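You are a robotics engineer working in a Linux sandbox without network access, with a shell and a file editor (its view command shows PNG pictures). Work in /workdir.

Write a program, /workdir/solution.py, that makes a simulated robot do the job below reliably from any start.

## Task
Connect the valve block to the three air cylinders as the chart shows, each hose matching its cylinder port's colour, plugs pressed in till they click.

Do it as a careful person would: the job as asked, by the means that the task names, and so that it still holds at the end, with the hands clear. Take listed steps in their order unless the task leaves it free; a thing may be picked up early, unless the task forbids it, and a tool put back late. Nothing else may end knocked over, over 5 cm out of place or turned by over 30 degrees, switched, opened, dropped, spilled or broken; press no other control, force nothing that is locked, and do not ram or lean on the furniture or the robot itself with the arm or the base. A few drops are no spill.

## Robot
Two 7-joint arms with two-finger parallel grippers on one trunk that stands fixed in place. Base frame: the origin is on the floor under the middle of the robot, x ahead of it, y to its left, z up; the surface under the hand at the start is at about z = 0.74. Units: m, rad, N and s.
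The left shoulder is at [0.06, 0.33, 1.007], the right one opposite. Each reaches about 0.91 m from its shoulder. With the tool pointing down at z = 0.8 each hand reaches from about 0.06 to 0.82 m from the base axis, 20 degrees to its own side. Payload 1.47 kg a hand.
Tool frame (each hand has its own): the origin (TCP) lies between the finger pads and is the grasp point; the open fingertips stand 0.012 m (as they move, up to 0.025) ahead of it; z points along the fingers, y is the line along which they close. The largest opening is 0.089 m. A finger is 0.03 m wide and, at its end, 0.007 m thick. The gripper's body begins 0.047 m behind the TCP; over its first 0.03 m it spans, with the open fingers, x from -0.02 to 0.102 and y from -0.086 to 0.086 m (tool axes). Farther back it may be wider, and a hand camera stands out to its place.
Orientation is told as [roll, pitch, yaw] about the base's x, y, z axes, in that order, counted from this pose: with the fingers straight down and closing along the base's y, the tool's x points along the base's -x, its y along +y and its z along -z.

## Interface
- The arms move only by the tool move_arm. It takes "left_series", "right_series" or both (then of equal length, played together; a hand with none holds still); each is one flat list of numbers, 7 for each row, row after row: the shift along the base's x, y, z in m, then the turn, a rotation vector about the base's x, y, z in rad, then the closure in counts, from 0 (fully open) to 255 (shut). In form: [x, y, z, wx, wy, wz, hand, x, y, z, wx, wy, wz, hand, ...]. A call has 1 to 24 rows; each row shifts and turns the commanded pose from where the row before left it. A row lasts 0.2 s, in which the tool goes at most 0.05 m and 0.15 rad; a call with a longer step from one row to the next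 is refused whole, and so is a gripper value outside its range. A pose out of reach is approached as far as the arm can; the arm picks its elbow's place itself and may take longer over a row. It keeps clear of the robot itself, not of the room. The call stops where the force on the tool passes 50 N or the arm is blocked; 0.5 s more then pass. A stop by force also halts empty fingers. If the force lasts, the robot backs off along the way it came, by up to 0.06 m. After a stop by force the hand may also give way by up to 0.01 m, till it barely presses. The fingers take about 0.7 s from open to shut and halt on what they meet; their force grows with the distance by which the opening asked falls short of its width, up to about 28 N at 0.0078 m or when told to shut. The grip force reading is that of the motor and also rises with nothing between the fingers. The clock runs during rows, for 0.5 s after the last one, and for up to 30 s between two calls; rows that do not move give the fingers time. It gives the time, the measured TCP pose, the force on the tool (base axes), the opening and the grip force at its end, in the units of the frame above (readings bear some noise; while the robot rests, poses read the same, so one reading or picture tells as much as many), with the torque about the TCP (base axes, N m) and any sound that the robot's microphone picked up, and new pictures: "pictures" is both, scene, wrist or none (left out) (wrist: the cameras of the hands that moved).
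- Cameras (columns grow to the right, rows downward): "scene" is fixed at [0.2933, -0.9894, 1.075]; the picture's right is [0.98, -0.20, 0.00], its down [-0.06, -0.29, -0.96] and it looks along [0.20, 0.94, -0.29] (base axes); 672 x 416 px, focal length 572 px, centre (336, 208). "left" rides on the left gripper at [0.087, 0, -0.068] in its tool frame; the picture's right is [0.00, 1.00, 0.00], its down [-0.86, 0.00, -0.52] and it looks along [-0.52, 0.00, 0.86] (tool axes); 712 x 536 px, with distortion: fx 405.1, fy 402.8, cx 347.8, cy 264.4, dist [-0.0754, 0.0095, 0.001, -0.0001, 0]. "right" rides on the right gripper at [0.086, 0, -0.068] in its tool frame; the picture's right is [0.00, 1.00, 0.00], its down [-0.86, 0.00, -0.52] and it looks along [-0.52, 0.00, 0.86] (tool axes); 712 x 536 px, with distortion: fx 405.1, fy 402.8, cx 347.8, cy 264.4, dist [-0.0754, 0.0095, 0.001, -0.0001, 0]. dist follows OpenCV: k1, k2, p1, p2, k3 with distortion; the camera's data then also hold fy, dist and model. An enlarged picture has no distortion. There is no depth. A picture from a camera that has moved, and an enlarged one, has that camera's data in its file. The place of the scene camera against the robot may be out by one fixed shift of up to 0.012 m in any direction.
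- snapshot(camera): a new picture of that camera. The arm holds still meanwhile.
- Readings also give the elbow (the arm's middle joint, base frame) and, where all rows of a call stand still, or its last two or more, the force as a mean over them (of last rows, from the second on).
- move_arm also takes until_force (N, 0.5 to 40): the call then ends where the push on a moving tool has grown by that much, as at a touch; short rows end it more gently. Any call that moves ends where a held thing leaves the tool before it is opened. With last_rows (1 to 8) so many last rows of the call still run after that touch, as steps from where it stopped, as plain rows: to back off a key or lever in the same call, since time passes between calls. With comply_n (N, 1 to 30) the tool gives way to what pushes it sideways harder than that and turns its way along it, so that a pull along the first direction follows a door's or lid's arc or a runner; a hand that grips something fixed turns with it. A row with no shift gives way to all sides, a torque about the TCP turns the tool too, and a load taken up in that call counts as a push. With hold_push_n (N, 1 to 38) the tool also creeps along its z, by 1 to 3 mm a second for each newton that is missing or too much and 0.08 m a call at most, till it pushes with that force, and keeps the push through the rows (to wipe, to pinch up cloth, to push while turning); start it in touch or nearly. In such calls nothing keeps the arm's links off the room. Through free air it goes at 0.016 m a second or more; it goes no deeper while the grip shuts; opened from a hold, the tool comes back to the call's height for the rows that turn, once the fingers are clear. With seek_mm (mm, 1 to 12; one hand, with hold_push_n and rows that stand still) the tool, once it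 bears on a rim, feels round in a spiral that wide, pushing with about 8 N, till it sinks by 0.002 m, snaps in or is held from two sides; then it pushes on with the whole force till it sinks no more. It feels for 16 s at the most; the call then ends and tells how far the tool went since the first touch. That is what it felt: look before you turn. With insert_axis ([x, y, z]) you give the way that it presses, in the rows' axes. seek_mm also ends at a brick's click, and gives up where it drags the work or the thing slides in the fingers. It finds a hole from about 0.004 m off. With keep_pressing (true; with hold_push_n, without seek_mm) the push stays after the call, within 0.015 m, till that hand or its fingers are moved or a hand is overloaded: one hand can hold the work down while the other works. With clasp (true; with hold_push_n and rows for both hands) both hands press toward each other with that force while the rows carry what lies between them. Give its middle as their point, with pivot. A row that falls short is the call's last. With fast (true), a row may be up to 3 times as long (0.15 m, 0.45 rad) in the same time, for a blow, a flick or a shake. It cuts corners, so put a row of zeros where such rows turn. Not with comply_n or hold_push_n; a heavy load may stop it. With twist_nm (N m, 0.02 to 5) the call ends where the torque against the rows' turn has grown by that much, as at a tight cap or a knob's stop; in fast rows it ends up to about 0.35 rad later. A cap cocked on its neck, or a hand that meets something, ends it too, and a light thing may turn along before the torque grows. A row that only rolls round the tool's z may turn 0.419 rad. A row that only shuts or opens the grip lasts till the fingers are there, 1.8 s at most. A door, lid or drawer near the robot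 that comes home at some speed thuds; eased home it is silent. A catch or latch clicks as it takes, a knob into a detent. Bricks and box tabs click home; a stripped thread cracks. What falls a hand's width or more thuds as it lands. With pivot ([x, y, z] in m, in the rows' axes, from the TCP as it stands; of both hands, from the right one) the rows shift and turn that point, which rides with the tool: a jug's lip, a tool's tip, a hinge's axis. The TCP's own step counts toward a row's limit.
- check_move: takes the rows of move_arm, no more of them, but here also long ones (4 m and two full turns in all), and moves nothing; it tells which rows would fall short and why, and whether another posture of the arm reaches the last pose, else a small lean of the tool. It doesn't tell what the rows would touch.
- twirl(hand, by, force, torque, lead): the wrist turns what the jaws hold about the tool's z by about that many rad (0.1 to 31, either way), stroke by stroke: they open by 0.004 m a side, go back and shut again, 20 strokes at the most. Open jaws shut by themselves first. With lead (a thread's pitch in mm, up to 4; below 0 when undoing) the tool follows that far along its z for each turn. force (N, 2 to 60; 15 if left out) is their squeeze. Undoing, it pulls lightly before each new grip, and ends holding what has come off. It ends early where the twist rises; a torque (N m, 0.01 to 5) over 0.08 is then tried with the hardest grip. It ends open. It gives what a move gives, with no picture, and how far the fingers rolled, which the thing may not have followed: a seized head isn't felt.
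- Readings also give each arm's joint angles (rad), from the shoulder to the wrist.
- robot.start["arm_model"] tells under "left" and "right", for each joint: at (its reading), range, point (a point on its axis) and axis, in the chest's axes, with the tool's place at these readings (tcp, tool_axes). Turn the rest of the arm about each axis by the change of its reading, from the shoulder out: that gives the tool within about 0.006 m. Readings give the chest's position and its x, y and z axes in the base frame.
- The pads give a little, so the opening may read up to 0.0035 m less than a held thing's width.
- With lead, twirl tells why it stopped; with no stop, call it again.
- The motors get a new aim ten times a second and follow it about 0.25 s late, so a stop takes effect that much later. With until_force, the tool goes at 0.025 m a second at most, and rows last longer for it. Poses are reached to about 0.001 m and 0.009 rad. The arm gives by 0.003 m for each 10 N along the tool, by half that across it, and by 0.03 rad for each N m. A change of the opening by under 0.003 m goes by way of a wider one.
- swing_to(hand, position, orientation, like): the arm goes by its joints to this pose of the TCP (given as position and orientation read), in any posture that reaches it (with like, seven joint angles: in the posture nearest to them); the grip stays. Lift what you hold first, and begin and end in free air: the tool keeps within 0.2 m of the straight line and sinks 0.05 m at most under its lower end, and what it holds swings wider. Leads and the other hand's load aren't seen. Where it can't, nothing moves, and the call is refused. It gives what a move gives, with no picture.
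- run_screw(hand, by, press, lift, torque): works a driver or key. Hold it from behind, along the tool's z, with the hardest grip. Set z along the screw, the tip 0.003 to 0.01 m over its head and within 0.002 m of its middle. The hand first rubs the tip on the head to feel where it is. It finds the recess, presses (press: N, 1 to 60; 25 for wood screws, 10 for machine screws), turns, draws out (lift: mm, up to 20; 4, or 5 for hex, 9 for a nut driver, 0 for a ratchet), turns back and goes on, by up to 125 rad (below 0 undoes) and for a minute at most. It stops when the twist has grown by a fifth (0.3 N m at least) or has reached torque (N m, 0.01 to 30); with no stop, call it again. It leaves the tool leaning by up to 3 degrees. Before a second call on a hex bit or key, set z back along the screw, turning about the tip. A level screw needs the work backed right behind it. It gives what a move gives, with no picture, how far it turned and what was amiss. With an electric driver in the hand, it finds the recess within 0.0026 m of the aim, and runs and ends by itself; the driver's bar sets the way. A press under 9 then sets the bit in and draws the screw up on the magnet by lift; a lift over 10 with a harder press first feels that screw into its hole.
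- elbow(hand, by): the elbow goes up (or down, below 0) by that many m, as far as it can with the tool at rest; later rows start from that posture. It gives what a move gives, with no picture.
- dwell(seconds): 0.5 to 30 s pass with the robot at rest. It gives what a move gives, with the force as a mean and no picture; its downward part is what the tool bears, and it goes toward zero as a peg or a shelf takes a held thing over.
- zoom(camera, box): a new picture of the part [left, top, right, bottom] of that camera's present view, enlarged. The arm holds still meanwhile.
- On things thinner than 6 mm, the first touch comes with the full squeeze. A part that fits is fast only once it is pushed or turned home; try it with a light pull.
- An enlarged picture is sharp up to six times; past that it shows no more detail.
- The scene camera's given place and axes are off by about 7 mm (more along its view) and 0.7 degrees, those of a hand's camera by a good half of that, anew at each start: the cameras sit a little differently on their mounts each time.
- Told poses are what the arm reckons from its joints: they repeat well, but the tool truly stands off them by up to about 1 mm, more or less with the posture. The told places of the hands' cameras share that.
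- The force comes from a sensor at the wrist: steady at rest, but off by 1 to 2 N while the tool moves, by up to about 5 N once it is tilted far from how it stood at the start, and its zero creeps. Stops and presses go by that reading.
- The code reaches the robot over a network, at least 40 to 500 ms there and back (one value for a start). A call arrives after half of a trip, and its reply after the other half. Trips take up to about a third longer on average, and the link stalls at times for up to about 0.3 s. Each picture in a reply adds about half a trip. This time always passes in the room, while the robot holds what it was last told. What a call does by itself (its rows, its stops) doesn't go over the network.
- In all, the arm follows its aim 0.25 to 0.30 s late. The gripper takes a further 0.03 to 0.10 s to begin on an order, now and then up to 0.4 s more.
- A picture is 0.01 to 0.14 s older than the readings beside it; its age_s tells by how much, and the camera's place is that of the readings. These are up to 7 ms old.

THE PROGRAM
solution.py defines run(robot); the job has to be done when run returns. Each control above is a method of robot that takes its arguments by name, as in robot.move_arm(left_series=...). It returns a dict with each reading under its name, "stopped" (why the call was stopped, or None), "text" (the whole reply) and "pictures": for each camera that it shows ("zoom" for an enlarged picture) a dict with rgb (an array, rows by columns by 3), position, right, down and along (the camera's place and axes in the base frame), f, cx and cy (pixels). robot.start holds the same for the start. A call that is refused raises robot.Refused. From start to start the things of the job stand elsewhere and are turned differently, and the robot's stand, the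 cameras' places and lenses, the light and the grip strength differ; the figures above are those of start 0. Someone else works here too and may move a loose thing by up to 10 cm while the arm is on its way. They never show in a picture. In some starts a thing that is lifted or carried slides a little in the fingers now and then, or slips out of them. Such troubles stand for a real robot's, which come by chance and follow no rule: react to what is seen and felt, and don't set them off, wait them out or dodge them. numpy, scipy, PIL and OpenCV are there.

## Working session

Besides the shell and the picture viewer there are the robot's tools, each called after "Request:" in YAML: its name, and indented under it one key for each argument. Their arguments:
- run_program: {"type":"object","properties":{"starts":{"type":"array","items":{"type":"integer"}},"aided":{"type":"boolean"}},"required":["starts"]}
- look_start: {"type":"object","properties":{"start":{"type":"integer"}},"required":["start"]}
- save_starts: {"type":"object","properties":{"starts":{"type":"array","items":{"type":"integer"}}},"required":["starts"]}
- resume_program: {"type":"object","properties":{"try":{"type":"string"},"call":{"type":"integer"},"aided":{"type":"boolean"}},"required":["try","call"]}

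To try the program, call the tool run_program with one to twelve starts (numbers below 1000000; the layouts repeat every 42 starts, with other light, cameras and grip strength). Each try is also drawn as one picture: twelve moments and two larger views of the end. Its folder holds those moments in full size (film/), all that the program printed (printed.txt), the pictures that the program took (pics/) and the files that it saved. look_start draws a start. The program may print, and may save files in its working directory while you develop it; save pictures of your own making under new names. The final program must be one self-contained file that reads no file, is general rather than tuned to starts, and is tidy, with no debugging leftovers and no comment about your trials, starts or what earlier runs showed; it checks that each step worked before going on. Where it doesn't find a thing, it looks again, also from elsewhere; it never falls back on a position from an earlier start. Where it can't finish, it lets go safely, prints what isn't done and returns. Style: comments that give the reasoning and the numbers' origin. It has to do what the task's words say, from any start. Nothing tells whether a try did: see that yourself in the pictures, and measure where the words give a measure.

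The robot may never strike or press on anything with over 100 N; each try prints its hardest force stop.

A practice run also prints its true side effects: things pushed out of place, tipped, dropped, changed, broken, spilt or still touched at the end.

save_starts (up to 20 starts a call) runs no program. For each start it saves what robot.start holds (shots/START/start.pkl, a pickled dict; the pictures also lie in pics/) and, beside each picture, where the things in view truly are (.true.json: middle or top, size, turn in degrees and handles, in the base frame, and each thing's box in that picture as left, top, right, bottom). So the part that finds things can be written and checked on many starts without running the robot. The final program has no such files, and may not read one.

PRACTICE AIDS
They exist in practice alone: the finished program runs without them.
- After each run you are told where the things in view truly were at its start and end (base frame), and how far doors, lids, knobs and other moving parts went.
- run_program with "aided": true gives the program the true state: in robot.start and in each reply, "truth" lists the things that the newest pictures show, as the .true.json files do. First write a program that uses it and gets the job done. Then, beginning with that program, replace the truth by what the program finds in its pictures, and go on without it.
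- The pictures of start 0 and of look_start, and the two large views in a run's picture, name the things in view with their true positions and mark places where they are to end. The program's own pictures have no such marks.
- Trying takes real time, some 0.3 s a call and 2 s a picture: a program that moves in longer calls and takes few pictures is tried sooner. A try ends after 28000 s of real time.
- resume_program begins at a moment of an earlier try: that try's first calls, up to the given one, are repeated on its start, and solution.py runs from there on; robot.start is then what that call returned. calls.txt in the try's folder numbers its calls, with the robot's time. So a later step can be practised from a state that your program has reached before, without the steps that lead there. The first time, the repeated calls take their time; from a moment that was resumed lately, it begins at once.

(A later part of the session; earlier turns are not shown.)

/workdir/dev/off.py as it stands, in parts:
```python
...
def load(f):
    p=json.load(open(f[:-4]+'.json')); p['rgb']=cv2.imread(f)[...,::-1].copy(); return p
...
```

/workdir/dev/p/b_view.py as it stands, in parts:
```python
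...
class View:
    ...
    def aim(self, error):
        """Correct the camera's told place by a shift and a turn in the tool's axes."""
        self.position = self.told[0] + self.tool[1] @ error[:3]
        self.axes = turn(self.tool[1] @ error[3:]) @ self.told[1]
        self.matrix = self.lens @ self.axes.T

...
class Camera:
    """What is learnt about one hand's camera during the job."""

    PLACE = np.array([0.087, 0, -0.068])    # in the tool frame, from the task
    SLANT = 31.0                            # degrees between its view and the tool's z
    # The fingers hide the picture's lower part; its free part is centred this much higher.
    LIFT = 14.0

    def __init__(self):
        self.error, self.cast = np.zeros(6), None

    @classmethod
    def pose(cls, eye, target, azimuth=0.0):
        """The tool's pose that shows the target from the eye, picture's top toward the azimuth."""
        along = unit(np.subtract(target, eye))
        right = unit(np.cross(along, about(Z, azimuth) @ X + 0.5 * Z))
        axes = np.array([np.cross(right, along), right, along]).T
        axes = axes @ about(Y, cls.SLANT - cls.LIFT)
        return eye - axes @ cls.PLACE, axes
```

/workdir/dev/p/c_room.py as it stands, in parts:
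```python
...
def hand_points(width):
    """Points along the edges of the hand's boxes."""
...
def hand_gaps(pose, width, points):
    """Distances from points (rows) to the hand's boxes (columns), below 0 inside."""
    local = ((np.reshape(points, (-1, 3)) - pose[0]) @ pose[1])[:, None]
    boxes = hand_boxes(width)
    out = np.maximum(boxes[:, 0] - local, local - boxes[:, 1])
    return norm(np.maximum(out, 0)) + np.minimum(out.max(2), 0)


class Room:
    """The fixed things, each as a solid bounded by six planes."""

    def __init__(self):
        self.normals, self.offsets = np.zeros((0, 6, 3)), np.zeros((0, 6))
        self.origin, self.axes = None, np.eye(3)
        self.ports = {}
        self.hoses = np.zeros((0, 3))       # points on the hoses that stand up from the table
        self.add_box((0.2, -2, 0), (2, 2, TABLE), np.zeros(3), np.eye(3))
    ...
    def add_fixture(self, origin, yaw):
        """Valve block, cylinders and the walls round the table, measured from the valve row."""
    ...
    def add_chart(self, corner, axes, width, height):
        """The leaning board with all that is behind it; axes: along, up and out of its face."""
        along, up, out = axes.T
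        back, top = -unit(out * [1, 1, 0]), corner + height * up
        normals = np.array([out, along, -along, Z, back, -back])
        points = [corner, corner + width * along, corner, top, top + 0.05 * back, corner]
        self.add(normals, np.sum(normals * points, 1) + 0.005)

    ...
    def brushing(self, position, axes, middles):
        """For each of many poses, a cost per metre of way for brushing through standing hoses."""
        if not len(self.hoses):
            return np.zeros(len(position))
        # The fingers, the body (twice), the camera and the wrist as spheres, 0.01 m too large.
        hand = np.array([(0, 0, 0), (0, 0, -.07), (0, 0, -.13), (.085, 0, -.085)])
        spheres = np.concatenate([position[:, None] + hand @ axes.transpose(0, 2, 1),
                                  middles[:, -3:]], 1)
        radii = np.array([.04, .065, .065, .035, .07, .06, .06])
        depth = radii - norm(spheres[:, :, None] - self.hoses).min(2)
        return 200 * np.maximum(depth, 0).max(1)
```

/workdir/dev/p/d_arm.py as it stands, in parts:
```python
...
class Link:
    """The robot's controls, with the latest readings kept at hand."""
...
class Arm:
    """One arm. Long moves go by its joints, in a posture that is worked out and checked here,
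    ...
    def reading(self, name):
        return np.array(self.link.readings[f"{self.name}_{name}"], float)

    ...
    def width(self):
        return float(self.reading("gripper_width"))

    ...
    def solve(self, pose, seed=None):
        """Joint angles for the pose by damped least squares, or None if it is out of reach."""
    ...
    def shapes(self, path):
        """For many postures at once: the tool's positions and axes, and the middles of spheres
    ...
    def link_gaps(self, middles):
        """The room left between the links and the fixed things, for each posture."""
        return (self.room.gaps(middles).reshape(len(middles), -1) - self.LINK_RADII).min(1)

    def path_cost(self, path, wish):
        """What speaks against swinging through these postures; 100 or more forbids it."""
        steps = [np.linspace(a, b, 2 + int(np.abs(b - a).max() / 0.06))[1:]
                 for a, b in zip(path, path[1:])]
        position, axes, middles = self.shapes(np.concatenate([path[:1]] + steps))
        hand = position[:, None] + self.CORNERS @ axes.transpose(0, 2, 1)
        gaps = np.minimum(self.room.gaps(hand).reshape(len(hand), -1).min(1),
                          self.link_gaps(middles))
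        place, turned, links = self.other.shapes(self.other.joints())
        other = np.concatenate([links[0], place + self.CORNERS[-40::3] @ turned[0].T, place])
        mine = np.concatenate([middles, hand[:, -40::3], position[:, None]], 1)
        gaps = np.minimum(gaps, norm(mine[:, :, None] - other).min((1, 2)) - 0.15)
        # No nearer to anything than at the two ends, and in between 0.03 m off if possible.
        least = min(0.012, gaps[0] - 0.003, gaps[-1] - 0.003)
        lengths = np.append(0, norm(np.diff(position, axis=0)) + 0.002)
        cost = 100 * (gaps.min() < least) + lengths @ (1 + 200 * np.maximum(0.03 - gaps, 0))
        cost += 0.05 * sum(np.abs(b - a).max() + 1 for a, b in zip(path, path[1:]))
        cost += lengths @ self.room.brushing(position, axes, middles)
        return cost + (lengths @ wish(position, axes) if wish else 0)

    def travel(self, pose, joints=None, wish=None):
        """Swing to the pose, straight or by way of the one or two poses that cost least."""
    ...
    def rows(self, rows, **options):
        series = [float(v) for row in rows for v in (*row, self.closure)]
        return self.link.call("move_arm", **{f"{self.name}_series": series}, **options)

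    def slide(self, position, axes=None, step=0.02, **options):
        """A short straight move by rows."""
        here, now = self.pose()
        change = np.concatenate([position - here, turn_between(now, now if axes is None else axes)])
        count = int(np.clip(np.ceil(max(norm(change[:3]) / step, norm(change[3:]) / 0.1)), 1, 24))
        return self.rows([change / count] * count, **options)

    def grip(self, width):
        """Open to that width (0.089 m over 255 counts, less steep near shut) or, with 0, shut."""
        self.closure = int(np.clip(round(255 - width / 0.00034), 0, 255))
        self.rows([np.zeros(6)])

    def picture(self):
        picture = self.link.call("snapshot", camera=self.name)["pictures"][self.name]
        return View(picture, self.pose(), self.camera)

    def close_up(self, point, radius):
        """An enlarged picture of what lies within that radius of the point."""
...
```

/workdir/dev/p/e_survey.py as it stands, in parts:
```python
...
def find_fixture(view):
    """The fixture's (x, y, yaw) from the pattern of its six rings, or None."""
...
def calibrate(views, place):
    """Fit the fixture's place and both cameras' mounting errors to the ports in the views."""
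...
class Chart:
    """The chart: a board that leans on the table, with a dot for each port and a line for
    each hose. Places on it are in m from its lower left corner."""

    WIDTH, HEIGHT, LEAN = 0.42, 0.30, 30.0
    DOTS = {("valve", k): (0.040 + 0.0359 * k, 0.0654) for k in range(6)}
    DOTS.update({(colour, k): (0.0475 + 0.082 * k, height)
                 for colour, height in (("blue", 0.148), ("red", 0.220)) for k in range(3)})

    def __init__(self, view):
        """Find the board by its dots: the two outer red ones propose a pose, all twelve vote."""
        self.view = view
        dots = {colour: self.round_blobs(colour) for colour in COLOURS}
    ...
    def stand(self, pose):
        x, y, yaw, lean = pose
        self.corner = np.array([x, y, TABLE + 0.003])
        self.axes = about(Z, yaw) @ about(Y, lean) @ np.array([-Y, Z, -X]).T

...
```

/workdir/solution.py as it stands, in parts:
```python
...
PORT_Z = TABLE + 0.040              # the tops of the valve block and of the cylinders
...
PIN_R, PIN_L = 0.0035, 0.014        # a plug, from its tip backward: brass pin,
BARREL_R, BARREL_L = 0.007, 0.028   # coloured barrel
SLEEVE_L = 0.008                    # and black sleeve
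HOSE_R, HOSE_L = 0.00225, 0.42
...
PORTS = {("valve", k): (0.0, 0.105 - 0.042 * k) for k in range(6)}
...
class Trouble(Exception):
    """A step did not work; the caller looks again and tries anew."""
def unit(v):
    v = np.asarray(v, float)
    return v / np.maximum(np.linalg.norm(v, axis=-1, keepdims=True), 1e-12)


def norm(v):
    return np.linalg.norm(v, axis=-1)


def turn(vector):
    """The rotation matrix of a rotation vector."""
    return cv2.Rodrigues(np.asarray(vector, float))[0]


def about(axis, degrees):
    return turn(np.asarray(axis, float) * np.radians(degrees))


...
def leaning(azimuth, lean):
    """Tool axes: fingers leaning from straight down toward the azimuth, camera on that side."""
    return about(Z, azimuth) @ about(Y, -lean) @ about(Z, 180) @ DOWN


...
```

```bash
cd /workdir/dev/p
python3 - <<'E'
s=open('b_view.py').read()
i=s.index("    # The fingers hide the picture's lower")
s=s[:i]+'''    LIFT = 9.0                              # aim this far above the middle, clear of the fingers

    def __init__(self):
        self.error, self.cast = np.zeros(6), None

    @classmethod
    def pose(cls, eye, target, azimuth):
        """The tool's pose that shows the target from the eye, picture's top toward the azimuth."""
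        along = unit(target - eye)
        tilt = turn(unit(np.cross(-Z, along)) * np.arccos(-along[2]))
        axes = tilt @ leaning(azimuth, cls.SLANT - cls.LIFT)
        return eye - axes @ cls.PLACE, axes
'''
open('b_view.py','w').write(s)
s=open('e_survey.py').read().replace("0.42, 0.30, 30.0","0.42, 0.30, 28.5"); open('e_survey.py','w').write(s)
s=open('d_arm.py').read()
s=s.replace('''    def picture(self):''','''    def aim(self, eye, target):
        """Bring the camera to the eye, or as near to it as can be, looking at the target."""
        easy = np.array([0.42, 0.22 * self.side, 1.17])
        for share in (0, 0.2, 0.4, 0.7, 1):
            options = []
            for azimuth in range(-90, 91, 30):
                pose = Camera.pose(eye + share * (easy - eye), target, azimuth)
                joints = self.solve(pose)
                if joints is not None and self.gaps(*self.shapes(joints))[0] > 0.03:
                    effort = np.abs(joints - self.joints()).max() + self.POSTURE @ joints ** 2
                    options.append((effort, pose, joints))
            if options:
                return self.travel(*min(options, key=lambda option: option[0])[1:])
        raise Trouble(f"the {self.name} camera does not get there")

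    def park(self):
        """Up and to the side, out of the other arm's way."""
        self.travel((np.array([0.30, 0.36 * self.side, 1.08]), leaning(0, 0)))

    def picture(self):''')
i=s.index("    def path_cost"); j=s.index("        # No nearer to anything")
s=s[:i]+'''    def gaps(self, position, axes, middles):
        """The room left between this arm and the fixed things or the other arm."""
        hand = position[:, None] + self.CORNERS @ axes.transpose(0, 2, 1)
        fixed = np.minimum(self.room.gaps(hand).reshape(len(hand), -1).min(1),
                           self.link_gaps(middles))
        other = self.other.shapes(self.other.joints())
        theirs = np.concatenate([other[2], hand_spheres(*other[:2])], 1)[0]
        mine = np.concatenate([middles, hand_spheres(position, axes)], 1)
        radii = np.append(self.LINK_RADII, HAND_RADII)
        apart = norm(mine[:, :, None] - theirs) - radii[:, None] - radii
        return np.minimum(fixed, apart.min((1, 2)) - 0.02)

    def path_cost(self, path, wish):
        """What speaks against swinging through these postures; 100 or more forbids it."""
        steps = [np.linspace(a, b, 2 + int(np.abs(b - a).max() / 0.05))[1:]
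                 for a, b in zip(path, path[1:])]
        position, axes, middles = self.shapes(np.concatenate([path[:1]] + steps))
        gaps = self.gaps(position, axes, middles)
'''+s[j:]
open('d_arm.py','w').write(s)
s=open('c_room.py').read()
s=s.replace('''class Room:''','''HAND_RADII = np.array([.03, .06, .055, .025])


def hand_spheres(position, axes):
    """The fingers, the body (twice) and the camera as spheres (HAND_RADII), for many poses."""
    middles = np.array([(0, 0, 0), (0, 0, -.07), (0, 0, -.13), (.087, 0, -.085)])
    return position[:, None] + middles @ axes.transpose(0, 2, 1)


class Room:''')
i=s.index("        # The fingers, the body (twice), the camera and the wrist")
s=s[:i]+'''        spheres = np.concatenate([hand_spheres(position, axes), middles[:, -3:]], 1)
        radii = np.append(HAND_RADII, [.06, .05, .05]) + 0.01
        return 200 * np.maximum(radii - norm(spheres[:, :, None] - self.hoses).min(2), 0).max(1)
'''
open('c_room.py','w').write(s)
E
cat > f_plugs.py <<'E'


# ---------------------------------------------------------------- plugs and hoses

class Plug:
    """A plug by its pin's tip and the way in which the pin points."""

    LENGTH = PIN_L + BARREL_L + SLEEVE_L

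    def __init__(self, colour, tip, way):
        self.colour, self.tip, self.way = colour, np.array(tip, float), unit(way)

    def at(self, behind):
        """The point or points on its axis that far behind the tip."""
        return self.tip - np.multiply.outer(behind, self.way)

    def middle(self):
        return self.at(PIN_L + BARREL_L / 2)

    def spheres(self):
        """Rows of middle and radius."""
        behind = np.array([.003, .009, .018, .025, .032, .038, .046])
        return np.column_stack([self.at(behind), [PIN_R] * 2 + [BARREL_R] * 4 + [.004]])

    def carried(self, pose):
        """This plug, given in the tool frame, in the base frame."""
        return Plug(self.colour, pose[0] + pose[1] @ self.tip, pose[1] @ self.way)

    def seen_from(self, pose):
        """This plug in the frame of the tool at that pose."""
        return Plug(self.colour, (self.tip - pose[0]) @ pose[1], self.way @ pose[1])
E
cat > g_plan.py <<'E'


# ---------------------------------------------------------------- choosing grips and approaches

OPENING = 0.026                 # 6 mm of play on each side of a barrel
OUTLINE = hand_points(OPENING)
HOVER = 0.02                    # height of the pin's tip over its port before the last descent


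def gripping(plug, angle, roll, behind, bite):
    """The tool's pose for a grip on the barrel.

    The tool leans back over the hose so that its z makes the angle with the pin, and is rolled
    round the plug. The pads' leading corner lies that far behind the barrel's face, and their
    lowest corner reaches by the bite past the barrel's axis."""
    way = plug.way
    up = about(way, roll) @ unit(Z + 1e-3 * X - way * (way @ (Z + 1e-3 * X)))
    cos, sin = np.cos(np.radians(angle)), np.sin(np.radians(angle))
    x, z = -sin * way - cos * up, cos * way - sin * up
    corner = plug.at(PIN_L + behind) + (max(0.030 * cos, 0) - bite) * up
    return corner + 0.015 * x - 0.025 * z, np.array([x, np.cross(z, x), z]).T


def crowding(pose, width, spheres):
    """How deep (m) the hand stands in the spheres."""
    if not len(spheres):
        return 0.0
    return max(0.0, (spheres[:, 3] - hand_gaps(pose, width, spheres[:, :3]).min(1)).max())


def grips(arm, plug, angles, behinds, solid, soft):
    """The free grips on a plug as (cost, angle, pose, joints), the best first.

    Solid spheres (plugs) may not be met; soft ones (hoses) may be brushed, but not pinched."""
    solid, soft = (s[norm(s[:, :3] - plug.tip) < 0.3] for s in (solid, soft))
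    both, found = np.concatenate([solid, soft]), []
    for angle, roll, behind in itertools.product(angles, range(-180, 180, 15), behinds):
        for bite in (0.009, 0.0072, 0.0056, 0.004):
            pose = position, axes = gripping(plug, angle, roll, behind, bite)
            if axes[2, 2] < -0.45 and arm.room.gaps(position + OUTLINE @ axes.T).min() > 0.001:
                break
        else:
            continue
        above = [(position + height * Z, axes) for height in (0, 0.012, 0.025, 0.05)]
        if any(crowding(p, OPENING, solid) > 0.001 for p in above):
            continue
        if any(arm.room.gaps(p + OUTLINE @ axes.T).min() < 0.001 for p, _ in above[1:]):
            continue
        local = np.abs((both[:, :3] - position) @ axes - (0, 0, 0.004)) - (.015, OPENING / 2, .021)
        pinched = (both[:, 3] - local.max(1)).max(initial=0)
        joints = arm.solve(pose)
        high = None if joints is None else arm.solve(above[-1], joints)
        if pinched > 0.001 or high is None or arm.link_gaps(arm.shapes([joints, high])[2]).min() < 0.005:
            continue
        cost = (abs(angle - angles[0]) / 20 + abs(axes[2, 1]) + 400 * max(0.0056 - bite, 0)
                + 100 * abs(behind - behinds[0]) + 60 * crowding(pose, OPENING, soft)
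                + 200 * crowding(pose, OPENING, soft[norm(soft[:, :3] - position) < 0.04]))
        found.append((cost, angle, pose, high))
    return sorted(found, key=lambda grip: grip[0])


def upright(held, tip, azimuth):
    """The tool's pose that stands the held plug upright with its tip there."""
    axes = leaning(azimuth, np.degrees(np.arctan2(-held.way[0], held.way[2])))
    return tip - axes @ held.tip, axes


def entries(arm, held, key, solid, soft):
    """The free ways into a port as (cost, azimuth, outer point, joints there), the best first.

    The hand comes in like a spear from the outer point, so that it parts standing hoses
    and can leave the same way."""
    port, found = arm.room.ports[key], []
    for azimuth in range(-90, 91, 10):
        back = -about(Z, azimuth) @ X
        outer = port + HOVER * Z + (0.05 if key[0] == "valve" else 0.11) * (back + 0.4 * Z)
        tips = [port - PIN_L * Z, port + HOVER * Z, (port + HOVER * Z + outer) / 2, outer]
        poses = [upright(held, tip, azimuth) for tip in tips]
        pins = np.linspace(tips[1], outer, 12)
        body = OUTLINE[OUTLINE[:, 2] < -0.02]
        gap = arm.room.gaps(poses[0][0] + body @ poses[0][1].T).min()
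        if len(solid):
            gap = min(gap, (norm(pins[:, None] - solid[:, :3]) - solid[:, 3]).min() - BARREL_R,
                      *((hand_gaps(pose, OPENING, solid[:, :3]).min(1) - solid[:, 3]).min()
                        for pose in poses))
        low = arm.solve(poses[0]) if gap > 0.002 else None
        joints = None if low is None else arm.solve(poses[-1], low)
        if joints is None or np.abs(joints - low).max() > 0.9:
            continue
        if arm.link_gaps(arm.shapes([low, joints])[2]).min() < 0.005:
            continue
        brushed = sum((hand_gaps(pose, OPENING, soft[:, :3]).min(1) < 0.008).sum() for pose in poses)
        wanted = -arm.side * (10 if key[0] == "valve" else 40)
        cost = 150 * max(0.012 - gap, 0) + 0.02 * brushed + abs(azimuth - wanted) / 100
        found.append((cost + 0.3 * np.abs(joints - low).max(), azimuth, outer, joints))
    return sorted(found, key=lambda entry: entry[0])
E
cat > ../x2.py <<'E'
import builtins, time, json
_f=open('log.txt','a')
def print(*a): builtins.print(*a,file=_f); _f.flush()
np.set_printoptions(precision=4,suppress=True,linewidth=200)
def truth_plugs(L):
    T=L.readings.get('truth'); T=T['things'] if isinstance(T,dict) else T
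    out=[]; h=None
    for t in T or []:
        if 'plug' in t['name']:
            a=np.radians(t['yaw']-90); d=np.radians(90-t['tilt']); u=np.array([np.cos(a)*np.cos(d),np.sin(a)*np.cos(d),-np.sin(d)])
            p=Plug(t['name'].split()[0],np.array(t['centre'])+0.021*u,u); p.hose=h; p.raw=t; out.append(p)
        else: h=np.array(t['centre'])
    return out
_meta=open('meta.jsonl','a'); NC=[0]; TAG=['']
_call=Link.call
def call(s,control,**kw):
    r=_call(s,control,**kw); NC[0]+=1
    if control in('snapshot','zoom'):
        _meta.write(json.dumps({'n':NC[0],'tag':TAG[0],'camera':kw['camera'],'r':{k:v for k,v in r.items() if k not in('pictures','text')}},default=lambda o:o.tolist())+'\n'); _meta.flush()
    if r['stopped'] and 'sank' not in r['stopped']: print('   STOP',NC[0],control,r['stopped'][:150])
    return r
Link.call=call
def run(robot):
    L=Link(robot); room=Room(); A={h:Arm(L,room,h) for h in('left','right')}; left,right=A['left'],A['right']; left.other,right.other=right,left
    sc=robot.start['pictures']['scene']
    def sz(P,half):
        d=np.array(P)-sc['position']; z=d@sc['along']; u=sc['cx']+sc['f']*(d@sc['right'])/z; v=sc['cy']+sc['f']*(d@sc['down'])/z
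        w=max(56,sc['f']*half/z); h=w*0.62; u=np.clip(u,w,672-w); v=np.clip(v,h,416-h); TAG[0]='scene'
        L.call('zoom',camera='scene',box=[int(x) for x in(u-w,v-h,u+w,v+h)])
    def show(a,tag):
        r=L.readings; print(tag,NC[0],'t',r['t'],'F',a.reading('contact_force'),'w',a.width(),[l[-30:] for l in r['text'].split('\n') if 'went' in l or 'heard' in l])
    for a in(right,left): a.grip(OPENING); a.park()
    TAG[0]='survey'
    left.aim(np.array([0.55,0.05,1.2]),np.array([0.62,0.05,PORT_Z])); V=[left.picture()]; pl=find_fixture(V[0]); print(pl)
    place=lambda x,y,z:np.array([pl[0]+x,pl[1]+y,z])
    for a in(left,right):
        s=a.side
        if s==1: TAG[0]='chart'; a.aim(place(0.0,0,1.12),place(0.38,0,0.86)); cv=a.picture()
        TAG[0]='survey'
        for e in[(0.06,0,1.02),(-0.10,0.0,1.0),(0.05,0.18*s,1.02),(-0.02,-0.12*s,1.05)]:
            a.aim(place(*e),place(0.09,0,PORT_Z)); V.append(a.picture())
        a.park()
    pl=calibrate(V,pl); print(pl,left.camera.error*1e3,right.camera.error*1e3); room.add_fixture(pl[:2],pl[2])
    cv.aim(left.camera.error); ch=Chart(cv); lines=ch.lines(); print(ch.corner,lines,ch.cylinder_order(V[1],room)); room.add_chart(ch.corner,ch.axes,ch.WIDTH,ch.HEIGHT)
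    _meta.write(json.dumps({'cal':[list(pl),list(left.camera.error),list(right.camera.error)],'cast':[[float(x) for x in a.camera.cast] for a in(left,right)],'chart':[ch.corner.tolist(),ch.axes.tolist()]})+'\n')
    seated={}
    def look(a):
        s=a.side; P=[]; TAG[0]='look'
        for e,t in[((-.15,-.08*s,1.18),(.08,.03*s,.84)),((-.10,.10*s,1.14),(.10,.20*s,.76)),((.14,.12*s,1.17),(.13,.25*s,.76)),((.14,.38*s,1.14),(.12,.28*s,.76)),((-.02,.28*s,1.16),(.08,.02*s,.84)),((-.08,.36*s,1.12),(.12,.30*s,.76))]:
            a.aim(room.place(*e),room.place(*t)); a.picture()
            for p in truth_plugs(L):
                if all(norm(p.tip-o.tip)>0.005 for o in P): P.append(p)
        return P
    def solids(P,but): return np.concatenate([np.zeros((0,4))]+[p.spheres() for p in P if p is not but]+[Plug('',room.ports[k]-PIN_L*Z,-Z).spheres() for k in seated])
    def stubs(): return np.array([[*(room.ports[k]+h*Z),HOSE_R] for k in seated for h in np.arange(0.04,0.16,0.008)]).reshape(-1,4)
    def one(a,c,key,other):
        P=look(a); free=[p for p in P if p.colour==c and all(norm(p.at(PIN_L)-room.ports[k])>0.012 for k in seated)]
        if other in seated:
            anch=[p for p in P if norm(p.at(PIN_L)-room.ports[other])<0.012][0]; free=[p for p in free if norm(p.hose-anch.hose)<0.004]
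        free.sort(key=lambda p:abs(p.tip[1]-pl[1]))
        ok=[g for g in(56,62,68) if entries(a,Plug(c,[0,0,0],[0,0,1]).seen_from(gripping(Plug(c,[0,0,0],[0,0,1]),g,0,0.003,0.0056)),key,solids([],None),stubs())]
        for p in free:
            G=grips(a,p,ok or [56],[0.003],solids(P,p),stubs())
            if G: break
        else:
            p=free[0]; G=grips(a,p,[90,75,105,120,60],[0,0.006],solids(P,p),stubs()); print('stage',p.tip,p.way,len(G))
            if not G: raise Trouble('no grip')
            _,g,pose,q=G[0]; a.travel((pose[0]+0.05*Z,pose[1]),q); a.slide(*pose); a.grip(0); h=p.seen_from(a.pose()); a.slide(pose[0]+0.04*Z)
            t=room.place(-0.06,0.27*a.side,0.748); t[0]=min(t[0],0.47); goal=gripping(Plug(c,t,about(Z,-25*a.side)@-X),g,0,0,0.0056); a.travel((goal[0]+0.04*Z,goal[1])); a.slide(*goal); a.grip(OPENING); a.slide(goal[0]+0.06*Z); return
        _,g,pose,q=G[0]; print('pick',p.tip,p.way,g,ok)
        TAG[0]='near'
        for d in((-.09,0.03,.2),(.02,-.09,.2),(.03,.09,.2)): a.aim(p.middle()+np.array(d)*[1,a.side,1]+0.03*Z,p.middle()); a.close_up(p.middle(),0.07)
        a.other.aim(room.place(-0.08,0.38*a.other.side,1.0),room.place(0,0,0.84))
        a.travel((pose[0]+0.05*Z,pose[1]),q); TAG[0]='pre'; a.close_up(p.middle(),0.04)
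        n=min(truth_plugs(L),key=lambda o:norm(o.tip-p.tip))
        if norm(n.tip-p.tip)>0.003: print('moved',n.tip-p.tip); return
        a.slide(*pose,step=0.015); a.grip(0); show(a,'shut'); held=p.seen_from(a.pose())
        def check(tag):
            TAG[0]=tag; a.close_up(held.carried(a.pose()).at(0.04),0.02); T=[o.seen_from(a.pose()) for o in truth_plugs(L)]; T=[o for o in T if norm(o.tip-held.tip)<0.04]
            if not T or a.width()<0.01: a.grip(OPENING); raise Trouble('lost '+tag)
            o=min(T,key=lambda o:norm(o.tip-held.tip)); print('  held',tag,NC[0],np.round((o.tip-held.tip)*1e3,1),'dpitch %.1f'%np.degrees(np.arctan2(-o.way[0],o.way[2])-np.arctan2(-held.way[0],held.way[2]))); return o
        a.slide(pose[0]+0.05*Z); held=check('lifted')
        E=entries(a,held,key,solids([],None),stubs())
        if not E: a.slide(pose[0]+0.003*Z); a.grip(OPENING); raise Trouble('no entry')
        _,az,outer,q=E[0]; port=room.ports[key]; print('entry',key,az,np.round(q,1),[(round(e[0],2),e[1]) for e in E[:5]])
        def wish(pos,ax):
            t=pos+ax@held.tip; w=40*np.maximum(t[:,2]-0.87,0)+100*np.maximum(0.03-room.gaps(t),0)
            return w+(100*np.maximum(norm(t-room.ports[other])-0.27,0) if other in seated else 0)
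        a.travel(upright(held,outer,az),q,wish); held=check('outer'); TAG[0]='watch'; a.other.close_up(held.carried(a.pose()).at(0.015),0.05)
        a.slide(*upright(held,port+HOVER*Z,az),until_force=6); held=check('hover'); TAG[0]='watch'; a.other.close_up(held.carried(a.pose()).at(0.015),0.05)
        a.slide(*upright(held,port+0.003*Z,az),step=0.01); sz(port+0.06*Z,0.22)
        r=a.rows([np.zeros(6)]*3,hold_push_n=18,seek_mm=5,insert_axis=[0,0,-1]); show(a,'seek')
        if 'snap' not in r['text']:
            print(r['stopped']); a.slide(a.pose()[0]+0.03*Z); check('failed')
        else: seated[key]=c
        a.grip(OPENING); p0,R=a.pose(); a.slide(p0-0.035*R[:,2]); a.slide(a.pose()[0]+outer-port-HOVER*Z,until_force=5); show(a,'off')
        room.hoses=stubs()[:,:3]; sz(room.place(0.08,0,0.86),0.3)
    order=sorted(lines,key=lambda l:(-(l[2] if l[0]=='blue' else 2-l[2]),l[0]=='blue'))
    for c,v,k in order:
        a=left if c=='blue' else right; ends=sorted([('valve',v),(c,k)],key=lambda e:-PORTS[e][1]*a.side); print('=====',c,ends)
        for key,other in(ends,ends[::-1]):
            for attempt in range(4):
                try: a.other.park(); one(a,c,key,other)
                except Trouble as e: print('trouble',NC[0],e)
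                except IndexError as e: print('index',NC[0],e)
                if key in seated: break
            else: print('giving up'); return
    look(a); a.park(); a.other.park()
E
cd /workdir; cat > dev/fake.py <<'E'
"kinematic stand-in for the robot: catches crashes and planning failures"
import pickle,numpy as np,sys
from scipy.spatial.transform import Rotation
class Refused(Exception): pass
class Fake:
    Refused=Refused
    def __init__(s,mod,n=0):
        s.m=mod; s.start=pickle.load(open(f'/workdir/shots/{n}/start.pkl','rb')); s.r=dict(s.start); s.A={h:mod.Arm(mod.Link(s),None,h) for h in('left','right')}; s.n=0
    def reply(s,**k): s.n+=1; s.r.update(stopped=None,text='',pictures={}); s.r.update(k); return dict(s.r)
    def put(s,h,p,R,q): s.r[h+'_position']=list(p); s.r[h+'_orientation']=list(Rotation.from_matrix(R@s.m.DOWN).as_euler('xyz')); s.r[h+'_joint angles']=list(q)
    def swing_to(s,hand,position,orientation,like):
        s.r['t']+=0.8+max(1,np.abs(np.array(like)-s.r[hand+'_joint angles']).max()/0.7)
        s.put(hand,position,Rotation.from_euler('xyz',orientation).as_matrix()@s.m.DOWN,like); return s.reply()
    def move_arm(s,**k):
        h='left' if 'left_series' in k else 'right'; rows=np.reshape(k[h+'_series'],(-1,7)); assert len(rows)<=24 and np.linalg.norm(rows[:,:3],axis=1).max()<=0.05
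        p=s.r[h+'_position']+rows[:,:3].sum(0); R=s.m.turn(rows[:,3:6].sum(0))@Rotation.from_euler('xyz',s.r[h+'_orientation']).as_matrix()@s.m.DOWN
        q=s.A[h].solve((p,R),np.array(s.r[h+'_joint angles'])); s.put(h,p,R,s.r[h+'_joint angles'] if q is None else q); s.r[h+'_gripper_width']=max(0.014,(255-rows[-1,6])*0.00034)
        return s.reply(text='heard: snap' if 'seek_mm' in k else '')
    def snapshot(s,camera): return s.reply(pictures={camera:s.start['pictures'][camera]})
    def zoom(s,camera,box): return s.reply(pictures={'zoom':s.start['pictures'][camera]})
E
cat > dev/t4.py <<'E'
import sys,time,builtins; sys.path[:0]=['/workdir','/workdir/dev']
import solution as S, numpy as np
from fake import Fake
S.print=builtins.print
pl=np.array([float(sys.argv[1]),float(sys.argv[2]),0]); S.find_fixture=lambda v:pl; S.calibrate=lambda V,p:p
class Ch(S.Chart):
    def __init__(s,v): s.stand([pl[0]+0.29,pl[1]+0.21,0,28.5])
    def lines(s): return [('red', 1, 0), ('red', 5, 1), ('red', 4, 2), ('blue', 3, 0), ('blue', 0, 1), ('blue', 2, 2)]
    def cylinder_order(s,*a): return 0
S.Chart=Ch
F=Fake(S)
def tp(L):
    out=[]
    for c,s in(('red',-1),('blue',1)):
        for k,t,u in[(0,(-0.03,0.25*s,0.747),(-1,0.5*s,0))]+[(0,(x,y,0.766),(0,0,-1)) for x,y in S.PORTS.values()]:
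            p=S.Plug(c,pl+t,u); p.hose=np.zeros(3); out.append(p)
    if S.TAG[0] in('lifted','outer','hover'):
        o=S.Plug('red',[-0.023,0,0.043],[-0.83,0,0.56]); return [o.carried(a.pose()) for a in sys._getframe(1).f_locals['a'],*()] if 0 else [o.carried(sys._getframe(1).f_locals['a'].pose())]
    seated=sys._getframe(1).f_back.f_locals.get('seated',{})
    return [p for p in out if p.way[2]>-0.5 or any(np.linalg.norm(p.tip[:2]-pl[:2]-S.PORTS[k])<0.01 for k in seated)]
S.truth_plugs=tp
t=time.time(); S.run(F); print(F.n,F.r['t'],time.time()-t)
E
sed -i "s/return \[o.carried(a.pose()) for a in.*if 0 else /return /" dev/t4.py
cat dev/p/[a-g]_*.py dev/x2.py > solution.py; cd /tmp; python3 /workdir/dev/t4.py 0.48 0 2>&1 | grep -v "held\|shut\|seek\|^off" | cut -c1-200
```

```text
[0.48 0.   0.  ]
[0.48 0.   0.  ] [0. 0. 0. 0. 0. 0.] [0. 0. 0. 0. 0. 0.]
[0.77  0.21  0.743] [('red', 1, 0), ('red', 5, 1), ('red', 4, 2), ('blue', 3, 0), ('blue', 0, 1), ('blue', 2, 2)] 0
===== red [('valve', 1), ('red', 0)]
pick [ 0.45  -0.25   0.747] [-0.8944 -0.4472  0.    ] 56 [56, 62, 68]
entry ('valve', 1) 10 [ 1.3  0.5  0.   2.3  1.4 -0.9 -0.4] [(np.float64(0.06), 10), (np.float64(0.16), 0), (np.float64(0.17), 20), (np.float64(0.25), -10), (np.float64(0.28), 30)]
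pick [ 0.45  -0.25   0.747] [-0.8944 -0.4472  0.    ] 56 [56, 62, 68]
entry ('red', 0) 40 [ 0.5  0.4  0.   2.4 -0.2 -0.6  0.1] [(np.float64(0.15), 40), (np.float64(0.23), 50), (np.float64(0.44), 70), (np.float64(0.44), 60), (np.float64(0.5), 80)]
===== blue [('valve', 2), ('blue', 2)]
pick [0.45  0.25  0.747] [-0.8944  0.4472  0.    ] 56 [56, 62, 68]
entry ('valve', 2) 10 [ 1.1  0.1 -0.   2.4 -1.5  0.9  2.4] [(np.float64(0.26), 10), (np.float64(0.35), 20), (np.float64(0.44), 30), (np.float64(0.54), 0), (np.float64(0.54), 40)]
pick [0.45  0.25  0.747] [-0.8944  0.4472  0.    ] 56 [56, 62, 68]
entry ('blue', 2) -20 [ 1.2  0.4 -0.   2.4  1.  -0.7 -0.4] [(np.float64(0.32), -20), (np.float64(0.4), -10), (np.float64(0.54), 0), (np.float64(0.58), -90), (np.float64(0.58), 10)]
===== red [('valve', 5), ('red', 1)]
pick [ 0.45  -0.25   0.747] [-0.8944 -0.4472  0.    ] 56 [56, 62, 68]
entry ('valve', 5) 10 [ 1.   0.2 -0.   2.9  0.8 -1.  -0. ] [(np.float64(0.09), 10), (np.float64(0.19), 0), (np.float64(0.2), 20), (np.float64(0.28), -10), (np.float64(0.3), 30)]
pick [ 0.45  -0.25   0.747] [-0.8944 -0.4472  0.    ] 56 [56, 62, 68]
entry ('red', 1) 80 [-0.   0.5  0.1  1.9  1.2  1.  -2.2] [(np.float64(0.56), 80), (np.float64(0.57), 90), (np.float64(0.81), 20), (np.float64(1.0), 10), (np.float64(1.03), 70)]
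===== blue [('valve', 0), ('blue', 1)]
pick [0.45  0.25  0.747] [-0.8944  0.4472  0.    ] 56 [56, 62, 68]
entry ('valve', 0) -10 [ 1.   0.2 -0.   2.9  0.8 -1.  -0. ] [(np.float64(0.09), -10), (np.float64(0.2), -20), (np.float64(0.3), -30), (np.float64(0.4), -40), (np.float64(0.48), -50)]
pick [0.45  0.25  0.747] [-0.8944  0.4472  0.    ] 56 [56, 62, 68]
entry ('blue', 1) -80 [ 0.   0.2  0.1  2.2  1.3  1.  -2.3] [(np.float64(0.49), -80), (np.float64(0.57), -90), (np.float64(1.94), 30), (np.float64(2.54), -60), (np.float64(2.66), 0)]
===== red [('red', 2), ('valve', 4)]
pick [ 0.45  -0.25   0.747] [-0.8944 -0.4472  0.    ] 56 [56, 62, 68]
entry ('red', 2) 60 [-1.3  1.1  1.3  2.4 -0.5  0.2 -0.9] [(np.float64(0.35), 60), (np.float64(0.38), 70), (np.float64(0.47), 80), (np.float64(0.57), 90), (np.float64(1.0), 40)]
pick [ 0.45  -0.25   0.747] [-0.8944 -0.4472  0.    ] 56 [56, 62, 68]
entry ('valve', 4) -10 [ 1.   0.  -0.   2.5 -1.5  0.9  2.4] [(np.float64(0.27), -10), (np.float64(0.36), -20), (np.float64(0.44), -30), (np.float64(0.55), 0), (np.float64(0.7), 10)]
===== blue [('blue', 0), ('valve', 3)]
pick [0.45  0.25  0.747] [-0.8944  0.4472  0.    ] 56 [56, 62, 68]
entry ('blue', 0) -70 [-0.1  0.1  0.   2.4  1.3  1.  -2.3] [(np.float64(0.39), -70), (np.float64(0.42), -60), (np.float64(0.47), -80), (np.float64(0.53), -50), (np.float64(0.57), -90)]
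pick [0.45  0.25  0.747] [-0.8944  0.4472  0.    ] 56 [56, 62, 68]
entry ('valve', 3) 0 [ 1.1  0.1 -0.   2.4 -1.6  0.8  2.4] [(np.float64(0.53), 0), (np.float64(0.68), -10), (np.float64(0.88), 10), (np.float64(1.08), -20), (np.float64(1.25), 20)]
529 450.71145419196466 25.834880113601685
```

```bash
cd /workdir; python3 - <<'E'
s=open('dev/p/g_plan.py').read()
s=s.replace("        found.append((cost + 0.3 * np.abs(joints - low).max(), azimuth, outer, joints))","        cost += 0.3 * np.abs(joints - low).max() + 0.5 * abs(low[2])\n        found.append((cost, azimuth, outer, joints))")
open('dev/p/g_plan.py','w').write(s)
s=open('dev/x2.py').read()
s=s.replace("[(round(e[0],2),e[1]) for e in E[:5]]","[(round(float(e[0]),2),e[1]) for e in E[:4]]")
open('dev/x2.py','w').write(s)
E
cat dev/p/[a-g]_*.py dev/x2.py > solution.py
```

```text
(no output)
```

Request:
run_program:
  starts: [0,3,9,15,21,30]
  aided: true

```text
start 0: the program crashed; ended at 51 s after 26 calls; force stops 0; side effects: none; picture: runs/015_start0/film.png
truly, at the start (base frame, m): blue air hose middle [0.583, 0.226, 0.743]; blue hose plug middle [0.457, 0.248, 0.747], turned -89.0 degrees; blue hose plug middle [0.457, 0.201, 0.747], turned -89.0 degrees; red air hose middle [0.549, -0.248, 0.743]; red hose plug middle [0.439, -0.185, 0.747], turned -112.0 degrees; red hose plug middle [0.421, -0.229, 0.747], turned -112.0 degrees; blue air hose middle [0.514, 0.286, 0.743]; blue hose plug middle [0.407, 0.339, 0.747], turned -121.0 degrees; blue hose plug middle [0.383, 0.299, 0.747], turned -121.0 degrees; blue air hose middle [0.67, 0.376, 0.743]; blue hose plug middle [0.545, 0.407, 0.747], turned -93.0 degrees; blue hose plug middle [0.543, 0.36, 0.747], turned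 -93.0 degrees; red air hose middle [0.7, -0.346, 0.743]; red hose plug middle [0.584, -0.293, 0.747], turned -104.0 degrees; red hose plug middle [0.572, -0.338, 0.747], turned -104.0 degrees; red air hose middle [0.599, -0.531, 0.743]
truly, at the end (base frame, m): blue air hose middle [0.583, 0.226, 0.743]; blue hose plug middle [0.457, 0.248, 0.747], turned -89.0 degrees; blue hose plug middle [0.457, 0.201, 0.747], turned -89.0 degrees; red air hose middle [0.549, -0.248, 0.743]; red hose plug middle [0.439, -0.185, 0.747], turned -112.0 degrees; red hose plug middle [0.421, -0.229, 0.747], turned -112.0 degrees; blue air hose middle [0.514, 0.286, 0.743]; blue hose plug middle [0.407, 0.339, 0.747], turned -121.0 degrees; blue hose plug middle [0.383, 0.299, 0.747], turned -121.0 degrees; blue air hose middle [0.67, 0.376, 0.743]; blue hose plug middle [0.545, 0.407, 0.747], turned -93.0 degrees; blue hose plug middle [0.543, 0.36, 0.747], turned -93.0 degrees; red air hose middle [0.7, -0.346, 0.743]; red hose plug middle [0.584, -0.293, 0.747], turned -104.0 degrees; red hose plug middle [0.572, -0.338, 0.747], turned -104.0 degrees; red air hose middle [0.599, -0.531, 0.743]
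Traceback (most recent call last):
  File "solution.py", line 829, in run
    cv.aim(left.camera.error); ch=Chart(cv); lines=ch.lines(); print(ch.corner,lines,ch.cylinder_order(V[1],room)); room.add_chart(ch.corner,ch.axes,ch.WIDTH,ch.HEIGHT)
                                  ~~~~~^^^^
  File "solution.py", line 600, in __init__
    raise Trouble("the chart's dots were not made out")
<run_path>.Trouble: the chart's dots were not made out

start 3: the program ran to its end; ended at 447 s after 318 calls; force stops 0; side effects: air hose blue0 is still touched; picture: runs/015_start3/film.png
truly, at the start (base frame, m): blue air hose middle [0.682, 0.23, 0.743]; blue hose plug middle [0.553, 0.234, 0.747], turned -81.0 degrees; blue hose plug middle [0.561, 0.187, 0.747], turned -81.0 degrees; red air hose middle [0.615, -0.198, 0.743]; red hose plug middle [0.489, -0.226, 0.747], turned -67.0 degrees; red hose plug middle [0.508, -0.27, 0.747], turned -67.0 degrees; blue air hose middle [0.75, 0.261, 0.745]; blue hose plug middle [0.635, 0.321, 0.747], turned -108.0 degrees; blue hose plug middle [0.623, 0.269, 0.747], turned -102.0 degrees; blue air hose middle [0.689, 0.308, 0.744]; blue hose plug middle [0.564, 0.337, 0.747], turned -93.0 degrees; blue hose plug middle [0.562, 0.293, 0.747], turned -92.0 degrees; red air hose middle [0.688, -0.346, 0.748]; red hose plug middle [0.578, -0.281, 0.747], turned -106.0 degrees; red hose plug middle [0.565, -0.326, 0.747], turned -106.0 degrees; red air hose middle [0.78, -0.357, 0.743]
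truly, at the end (base frame, m): blue air hose middle [0.6, 0.016, 0.914]; blue hose plug middle [0.515, -0.057, 0.871], turned -115.0 degrees; blue hose plug middle [0.578, 0.016, 0.787], turned -83.0 degrees; red air hose middle [0.678, 0.021, 0.847]; red hose plug middle [0.578, 0.058, 0.788], turned -79.0 degrees; red hose plug middle [0.75, 0.09, 0.787], turned -91.0 degrees; blue air hose middle [0.742, 0.26, 0.743]; blue hose plug middle [0.634, 0.32, 0.747], turned -107.0 degrees; blue hose plug middle [0.611, 0.279, 0.747], turned -105.0 degrees; blue air hose middle [0.689, 0.308, 0.744]; blue hose plug middle [0.564, 0.337, 0.747], turned -93.0 degrees; blue hose plug middle [0.562, 0.293, 0.747], turned -92.0 degrees; red air hose middle [0.688, -0.346, 0.748]; red hose plug middle [0.578, -0.281, 0.747], turned -106.0 degrees; red hose plug middle [0.565, -0.326, 0.747], turned -106.0 degrees; red air hose middle [0.78, -0.357, 0.743]

start 9: the program ran to its end; ended at 440 s after 298 calls; force stops 0; side effects: none; picture: runs/015_start9/film.png
truly, at the start (base frame, m): blue air hose middle [0.809, 0.292, 0.743]; blue hose plug middle [0.684, 0.265, 0.747], turned -67.0 degrees; blue hose plug middle [0.702, 0.222, 0.747], turned -67.0 degrees; red air hose middle [0.768, -0.178, 0.744]; red hose plug middle [0.645, -0.133, 0.747], turned -101.0 degrees; red hose plug middle [0.643, -0.179, 0.747], turned -101.0 degrees; blue air hose middle [0.622, 0.269, 0.743]; blue hose plug middle [0.525, 0.286, 0.747], turned -124.0 degrees; blue hose plug middle [0.499, 0.247, 0.747], turned -124.0 degrees; blue air hose middle [0.715, 0.47, 0.743]; blue hose plug middle [0.588, 0.451, 0.747], turned -71.0 degrees; blue hose plug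 middle [0.603, 0.407, 0.747], turned -71.0 degrees; red air hose middle [0.772, -0.239, 0.744]; red hose plug middle [0.649, -0.235, 0.747], turned -81.0 degrees; red hose plug middle [0.647, -0.279, 0.747], turned -82.0 degrees; red air hose middle [0.636, -0.294, 0.743]
truly, at the end (base frame, m): blue air hose middle [0.809, 0.292, 0.743]; blue hose plug middle [0.684, 0.265, 0.747], turned -67.0 degrees; blue hose plug middle [0.702, 0.222, 0.747], turned -67.0 degrees; red air hose middle [0.673, 0.132, 0.904]; red hose plug middle [0.578, 0.108, 0.787], turned -82.0 degrees; red hose plug middle [0.75, 0.14, 0.787], turned -15.0 degrees; blue air hose middle [0.631, -0.001, 0.892]; blue hose plug middle [0.67, -0.05, 0.787], turned -29.0 degrees; blue hose plug middle [0.578, 0.066, 0.787], turned -73.0 degrees; blue air hose middle [0.715, 0.47, 0.743]; blue hose plug middle [0.588, 0.451, 0.747], turned -71.0 degrees; blue hose plug middle [0.603, 0.407, 0.747], turned -71.0 degrees; red air hose middle [0.627, -0.394, 0.747]; red hose plug middle [0.594, -0.515, 0.747], turned 132.0 degrees; red hose plug middle [0.496, -0.457, 0.747], turned 130.0 degrees; red air hose middle [0.636, -0.294, 0.743]

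start 15: the program crashed; ended at 36 s after 26 calls; force stops 0; side effects: none; picture: runs/015_start15/film.png
truly, at the start (base frame, m): blue air hose middle [0.79, 0.204, 0.743]; blue hose plug middle [0.683, 0.239, 0.747], turned -82.0 degrees; blue hose plug middle [0.69, 0.192, 0.747], turned -82.0 degrees; red air hose middle [0.625, -0.201, 0.744]; red hose plug middle [0.495, -0.203, 0.747], turned -75.0 degrees; red hose plug middle [0.507, -0.248, 0.747], turned -75.0 degrees; blue air hose middle [0.681, 0.266, 0.743]; blue hose plug middle [0.574, 0.289, 0.747], turned -117.0 degrees; blue hose plug middle [0.553, 0.247, 0.747], turned -117.0 degrees; blue air hose middle [0.793, 0.362, 0.743]; blue hose plug middle [0.688, 0.432, 0.747], turned -119.0 degrees; blue hose plug middle [0.666, 0.391, 0.747], turned -119.0 degrees; red air hose middle [0.771, -0.219, 0.745]; red hose plug middle [0.644, -0.216, 0.747], turned -83.0 degrees; red hose plug middle [0.646, -0.254, 0.747], turned -79.0 degrees; red air hose middle [0.697, -0.282, 0.743]
truly, at the end (base frame, m): blue air hose middle [0.79, 0.204, 0.743]; blue hose plug middle [0.683, 0.239, 0.747], turned -82.0 degrees; blue hose plug middle [0.69, 0.192, 0.747], turned -82.0 degrees; red air hose middle [0.625, -0.201, 0.744]; red hose plug middle [0.495, -0.203, 0.747], turned -75.0 degrees; red hose plug middle [0.507, -0.248, 0.747], turned -75.0 degrees; blue air hose middle [0.681, 0.266, 0.743]; blue hose plug middle [0.574, 0.289, 0.747], turned -117.0 degrees; blue hose plug middle [0.553, 0.247, 0.747], turned -117.0 degrees; blue air hose middle [0.793, 0.362, 0.743]; blue hose plug middle [0.688, 0.432, 0.747], turned -119.0 degrees; blue hose plug middle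 [0.666, 0.391, 0.747], turned -119.0 degrees; red air hose middle [0.771, -0.219, 0.745]; red hose plug middle [0.644, -0.216, 0.747], turned -83.0 degrees; red hose plug middle [0.646, -0.254, 0.747], turned -79.0 degrees; red air hose middle [0.697, -0.282, 0.743]
Traceback (most recent call last):
  File "solution.py", line 829, in run
    cv.aim(left.camera.error); ch=Chart(cv); lines=ch.lines(); print(ch.corner,lines,ch.cylinder_order(V[1],room)); room.add_chart(ch.corner,ch.axes,ch.WIDTH,ch.HEIGHT)
                                  ~~~~~^^^^
  File "solution.py", line 600, in __init__
    raise Trouble("the chart's dots were not made out")
<run_path>.Trouble: the chart's dots were not made out

start 21: the program crashed; ended at 15 s after 6 calls; force stops 0; side effects: none; picture: runs/015_start21/film.png
truly, at the start (base frame, m): blue air hose middle [0.764, 0.09, 0.744]; blue hose plug middle [0.64, 0.107, 0.747], turned -87.0 degrees; blue hose plug middle [0.642, 0.06, 0.747], turned -87.0 degrees; red air hose middle [0.77, -0.325, 0.743]; red hose plug middle [0.642, -0.311, 0.747], turned -87.0 degrees; red hose plug middle [0.644, -0.346, 0.747], turned -90.0 degrees; blue air hose middle [0.648, 0.147, 0.743]; blue hose plug middle [0.529, 0.195, 0.747], turned -101.0 degrees; blue hose plug middle [0.52, 0.149, 0.747], turned -101.0 degrees; blue air hose middle [0.797, 0.34, 0.743]; blue hose plug middle [0.669, 0.331, 0.747], turned -76.0 degrees; blue hose plug middle [0.68, 0.286, 0.747], turned -76.0 degrees; red air hose middle [0.649, -0.389, 0.743]; red hose plug middle [0.521, -0.373, 0.747], turned -87.0 degrees; red hose plug middle [0.525, -0.42, 0.747], turned -86.0 degrees; red air hose middle [0.815, -0.488, 0.743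]
truly, at the end (base frame, m): blue air hose middle [0.764, 0.09, 0.744]; blue hose plug middle [0.64, 0.107, 0.747], turned -87.0 degrees; blue hose plug middle [0.642, 0.06, 0.747], turned -87.0 degrees; red air hose middle [0.77, -0.325, 0.743]; red hose plug middle [0.642, -0.311, 0.747], turned -87.0 degrees; red hose plug middle [0.644, -0.346, 0.747], turned -90.0 degrees; blue air hose middle [0.648, 0.147, 0.743]; blue hose plug middle [0.529, 0.195, 0.747], turned -101.0 degrees; blue hose plug middle [0.52, 0.149, 0.747], turned -101.0 degrees; blue air hose middle [0.797, 0.34, 0.743]; blue hose plug middle [0.669, 0.331, 0.747], turned -76.0 degrees; blue hose plug middle [0.68, 0.286, 0.747], turned -76.0 degrees; red air hose middle [0.649, -0.389, 0.743]; red hose plug middle [0.521, -0.373, 0.747], turned -87.0 degrees; red hose plug middle [0.525, -0.42, 0.747], turned -86.0 degrees; red air hose middle [0.815, -0.488, 0.743]
Traceback (most recent call last):
  File "solution.py", line 823, in run
    if s==1: TAG[0]='chart'; a.aim(place(0.0,0,1.12),place(0.38,0,0.86)); cv=a.picture()
                                   ~~~~~^^^^^^^^^^^^
  File "solution.py", line 820, in <lambda>
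    place=lambda x,y,z:np.array([pl[0]+x,pl[1]+y,z])
                                 ~~^^^
TypeError: 'NoneType' object is not subscriptable

start 30: the program crashed; ended at 51 s after 26 calls; force stops 0; side effects: none; picture: runs/015_start30/film.png
truly, at the start (base frame, m): blue air hose middle [0.686, 0.207, 0.743]; blue hose plug middle [0.561, 0.222, 0.747], turned -89.0 degrees; blue hose plug middle [0.561, 0.176, 0.747], turned -89.0 degrees; red air hose middle [0.662, -0.18, 0.743]; red hose plug middle [0.536, -0.155, 0.747], turned -91.0 degrees; red hose plug middle [0.536, -0.202, 0.747], turned -90.0 degrees; blue air hose middle [0.58, 0.298, 0.743]; blue hose plug middle [0.453, 0.278, 0.747], turned -70.0 degrees; blue hose plug middle [0.47, 0.234, 0.747], turned -69.0 degrees; blue air hose middle [0.636, 0.38, 0.743]; blue hose plug middle [0.517, 0.428, 0.747], turned -102.0 degrees; blue hose plug middle [0.508, 0.382, 0.747], turned -101.0 degrees; red air hose middle [0.523, -0.222, 0.743]; red hose plug middle [0.393, -0.214, 0.747], turned -60.0 degrees; red hose plug middle [0.417, -0.254, 0.747], turned -60.0 degrees; red air hose middle [0.581, -0.375, 0.743]
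truly, at the end (base frame, m): blue air hose middle [0.686, 0.207, 0.743]; blue hose plug middle [0.561, 0.222, 0.747], turned -89.0 degrees; blue hose plug middle [0.561, 0.176, 0.747], turned -89.0 degrees; red air hose middle [0.662, -0.18, 0.743]; red hose plug middle [0.536, -0.155, 0.747], turned -91.0 degrees; red hose plug middle [0.536, -0.202, 0.747], turned -90.0 degrees; blue air hose middle [0.58, 0.298, 0.743]; blue hose plug middle [0.453, 0.278, 0.747], turned -70.0 degrees; blue hose plug middle [0.47, 0.234, 0.747], turned -69.0 degrees; blue air hose middle [0.636, 0.38, 0.743]; blue hose plug middle [0.517, 0.428, 0.747], turned -102.0 degrees; blue hose plug middle [0.508, 0.382, 0.747], turned -101.0 degrees; red air hose middle [0.523, -0.222, 0.743]; red hose plug middle [0.393, -0.214, 0.747], turned -60.0 degrees; red hose plug middle [0.417, -0.254, 0.747], turned -60.0 degrees; red air hose middle [0.581, -0.375, 0.743]
Traceback (most recent call last):
  File "solution.py", line 829, in run
    cv.aim(left.camera.error); ch=Chart(cv); lines=ch.lines(); print(ch.corner,lines,ch.cylinder_order(V[1],room)); room.add_chart(ch.corner,ch.axes,ch.WIDTH,ch.HEIGHT)
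                                  ~~~~~^^^^
  File "solution.py", line 600, in __init__
    raise Trouble("the chart's dots were not made out")
<run_path>.Trouble: the chart's dots were not made out
```

```bash
cd /workdir; for s in 0 3 9 15 21 30; do echo "## $s"; grep -c snap runs/015_start$s/log.txt; grep -i "trouble\|STOP\|index\|giving\|moved\|stage\|failed" runs/015_start$s/log.txt | cut -c1-170 | head -14; done
```

```text
## 0
0
## 3
3
stage [ 0.5741 -0.196   0.747 ] [-0.4226 -0.9063 -0.    ] 4
trouble 129 the right arm was stopped on its way
  held failed 208 [ 1.5 -0.2 -3.3] dpitch 3.4
moved [ 0.0366  0.0281 -0.0829]
stopped in row 3 (left hand): it sank and bears again, or is held from two sides; the commanded pose is now the measured one
  held failed 272 [ 1.2  1.4 -5. ] dpitch 10.6
  held failed 314 [ 2.9 -1.  -2.9] dpitch 1.3
giving up
## 9
4
trouble 217 lost lifted
trouble 244 lost lifted
trouble 271 lost lifted
trouble 298 lost lifted
giving up
## 15
0
## 21
0
## 30
0
```

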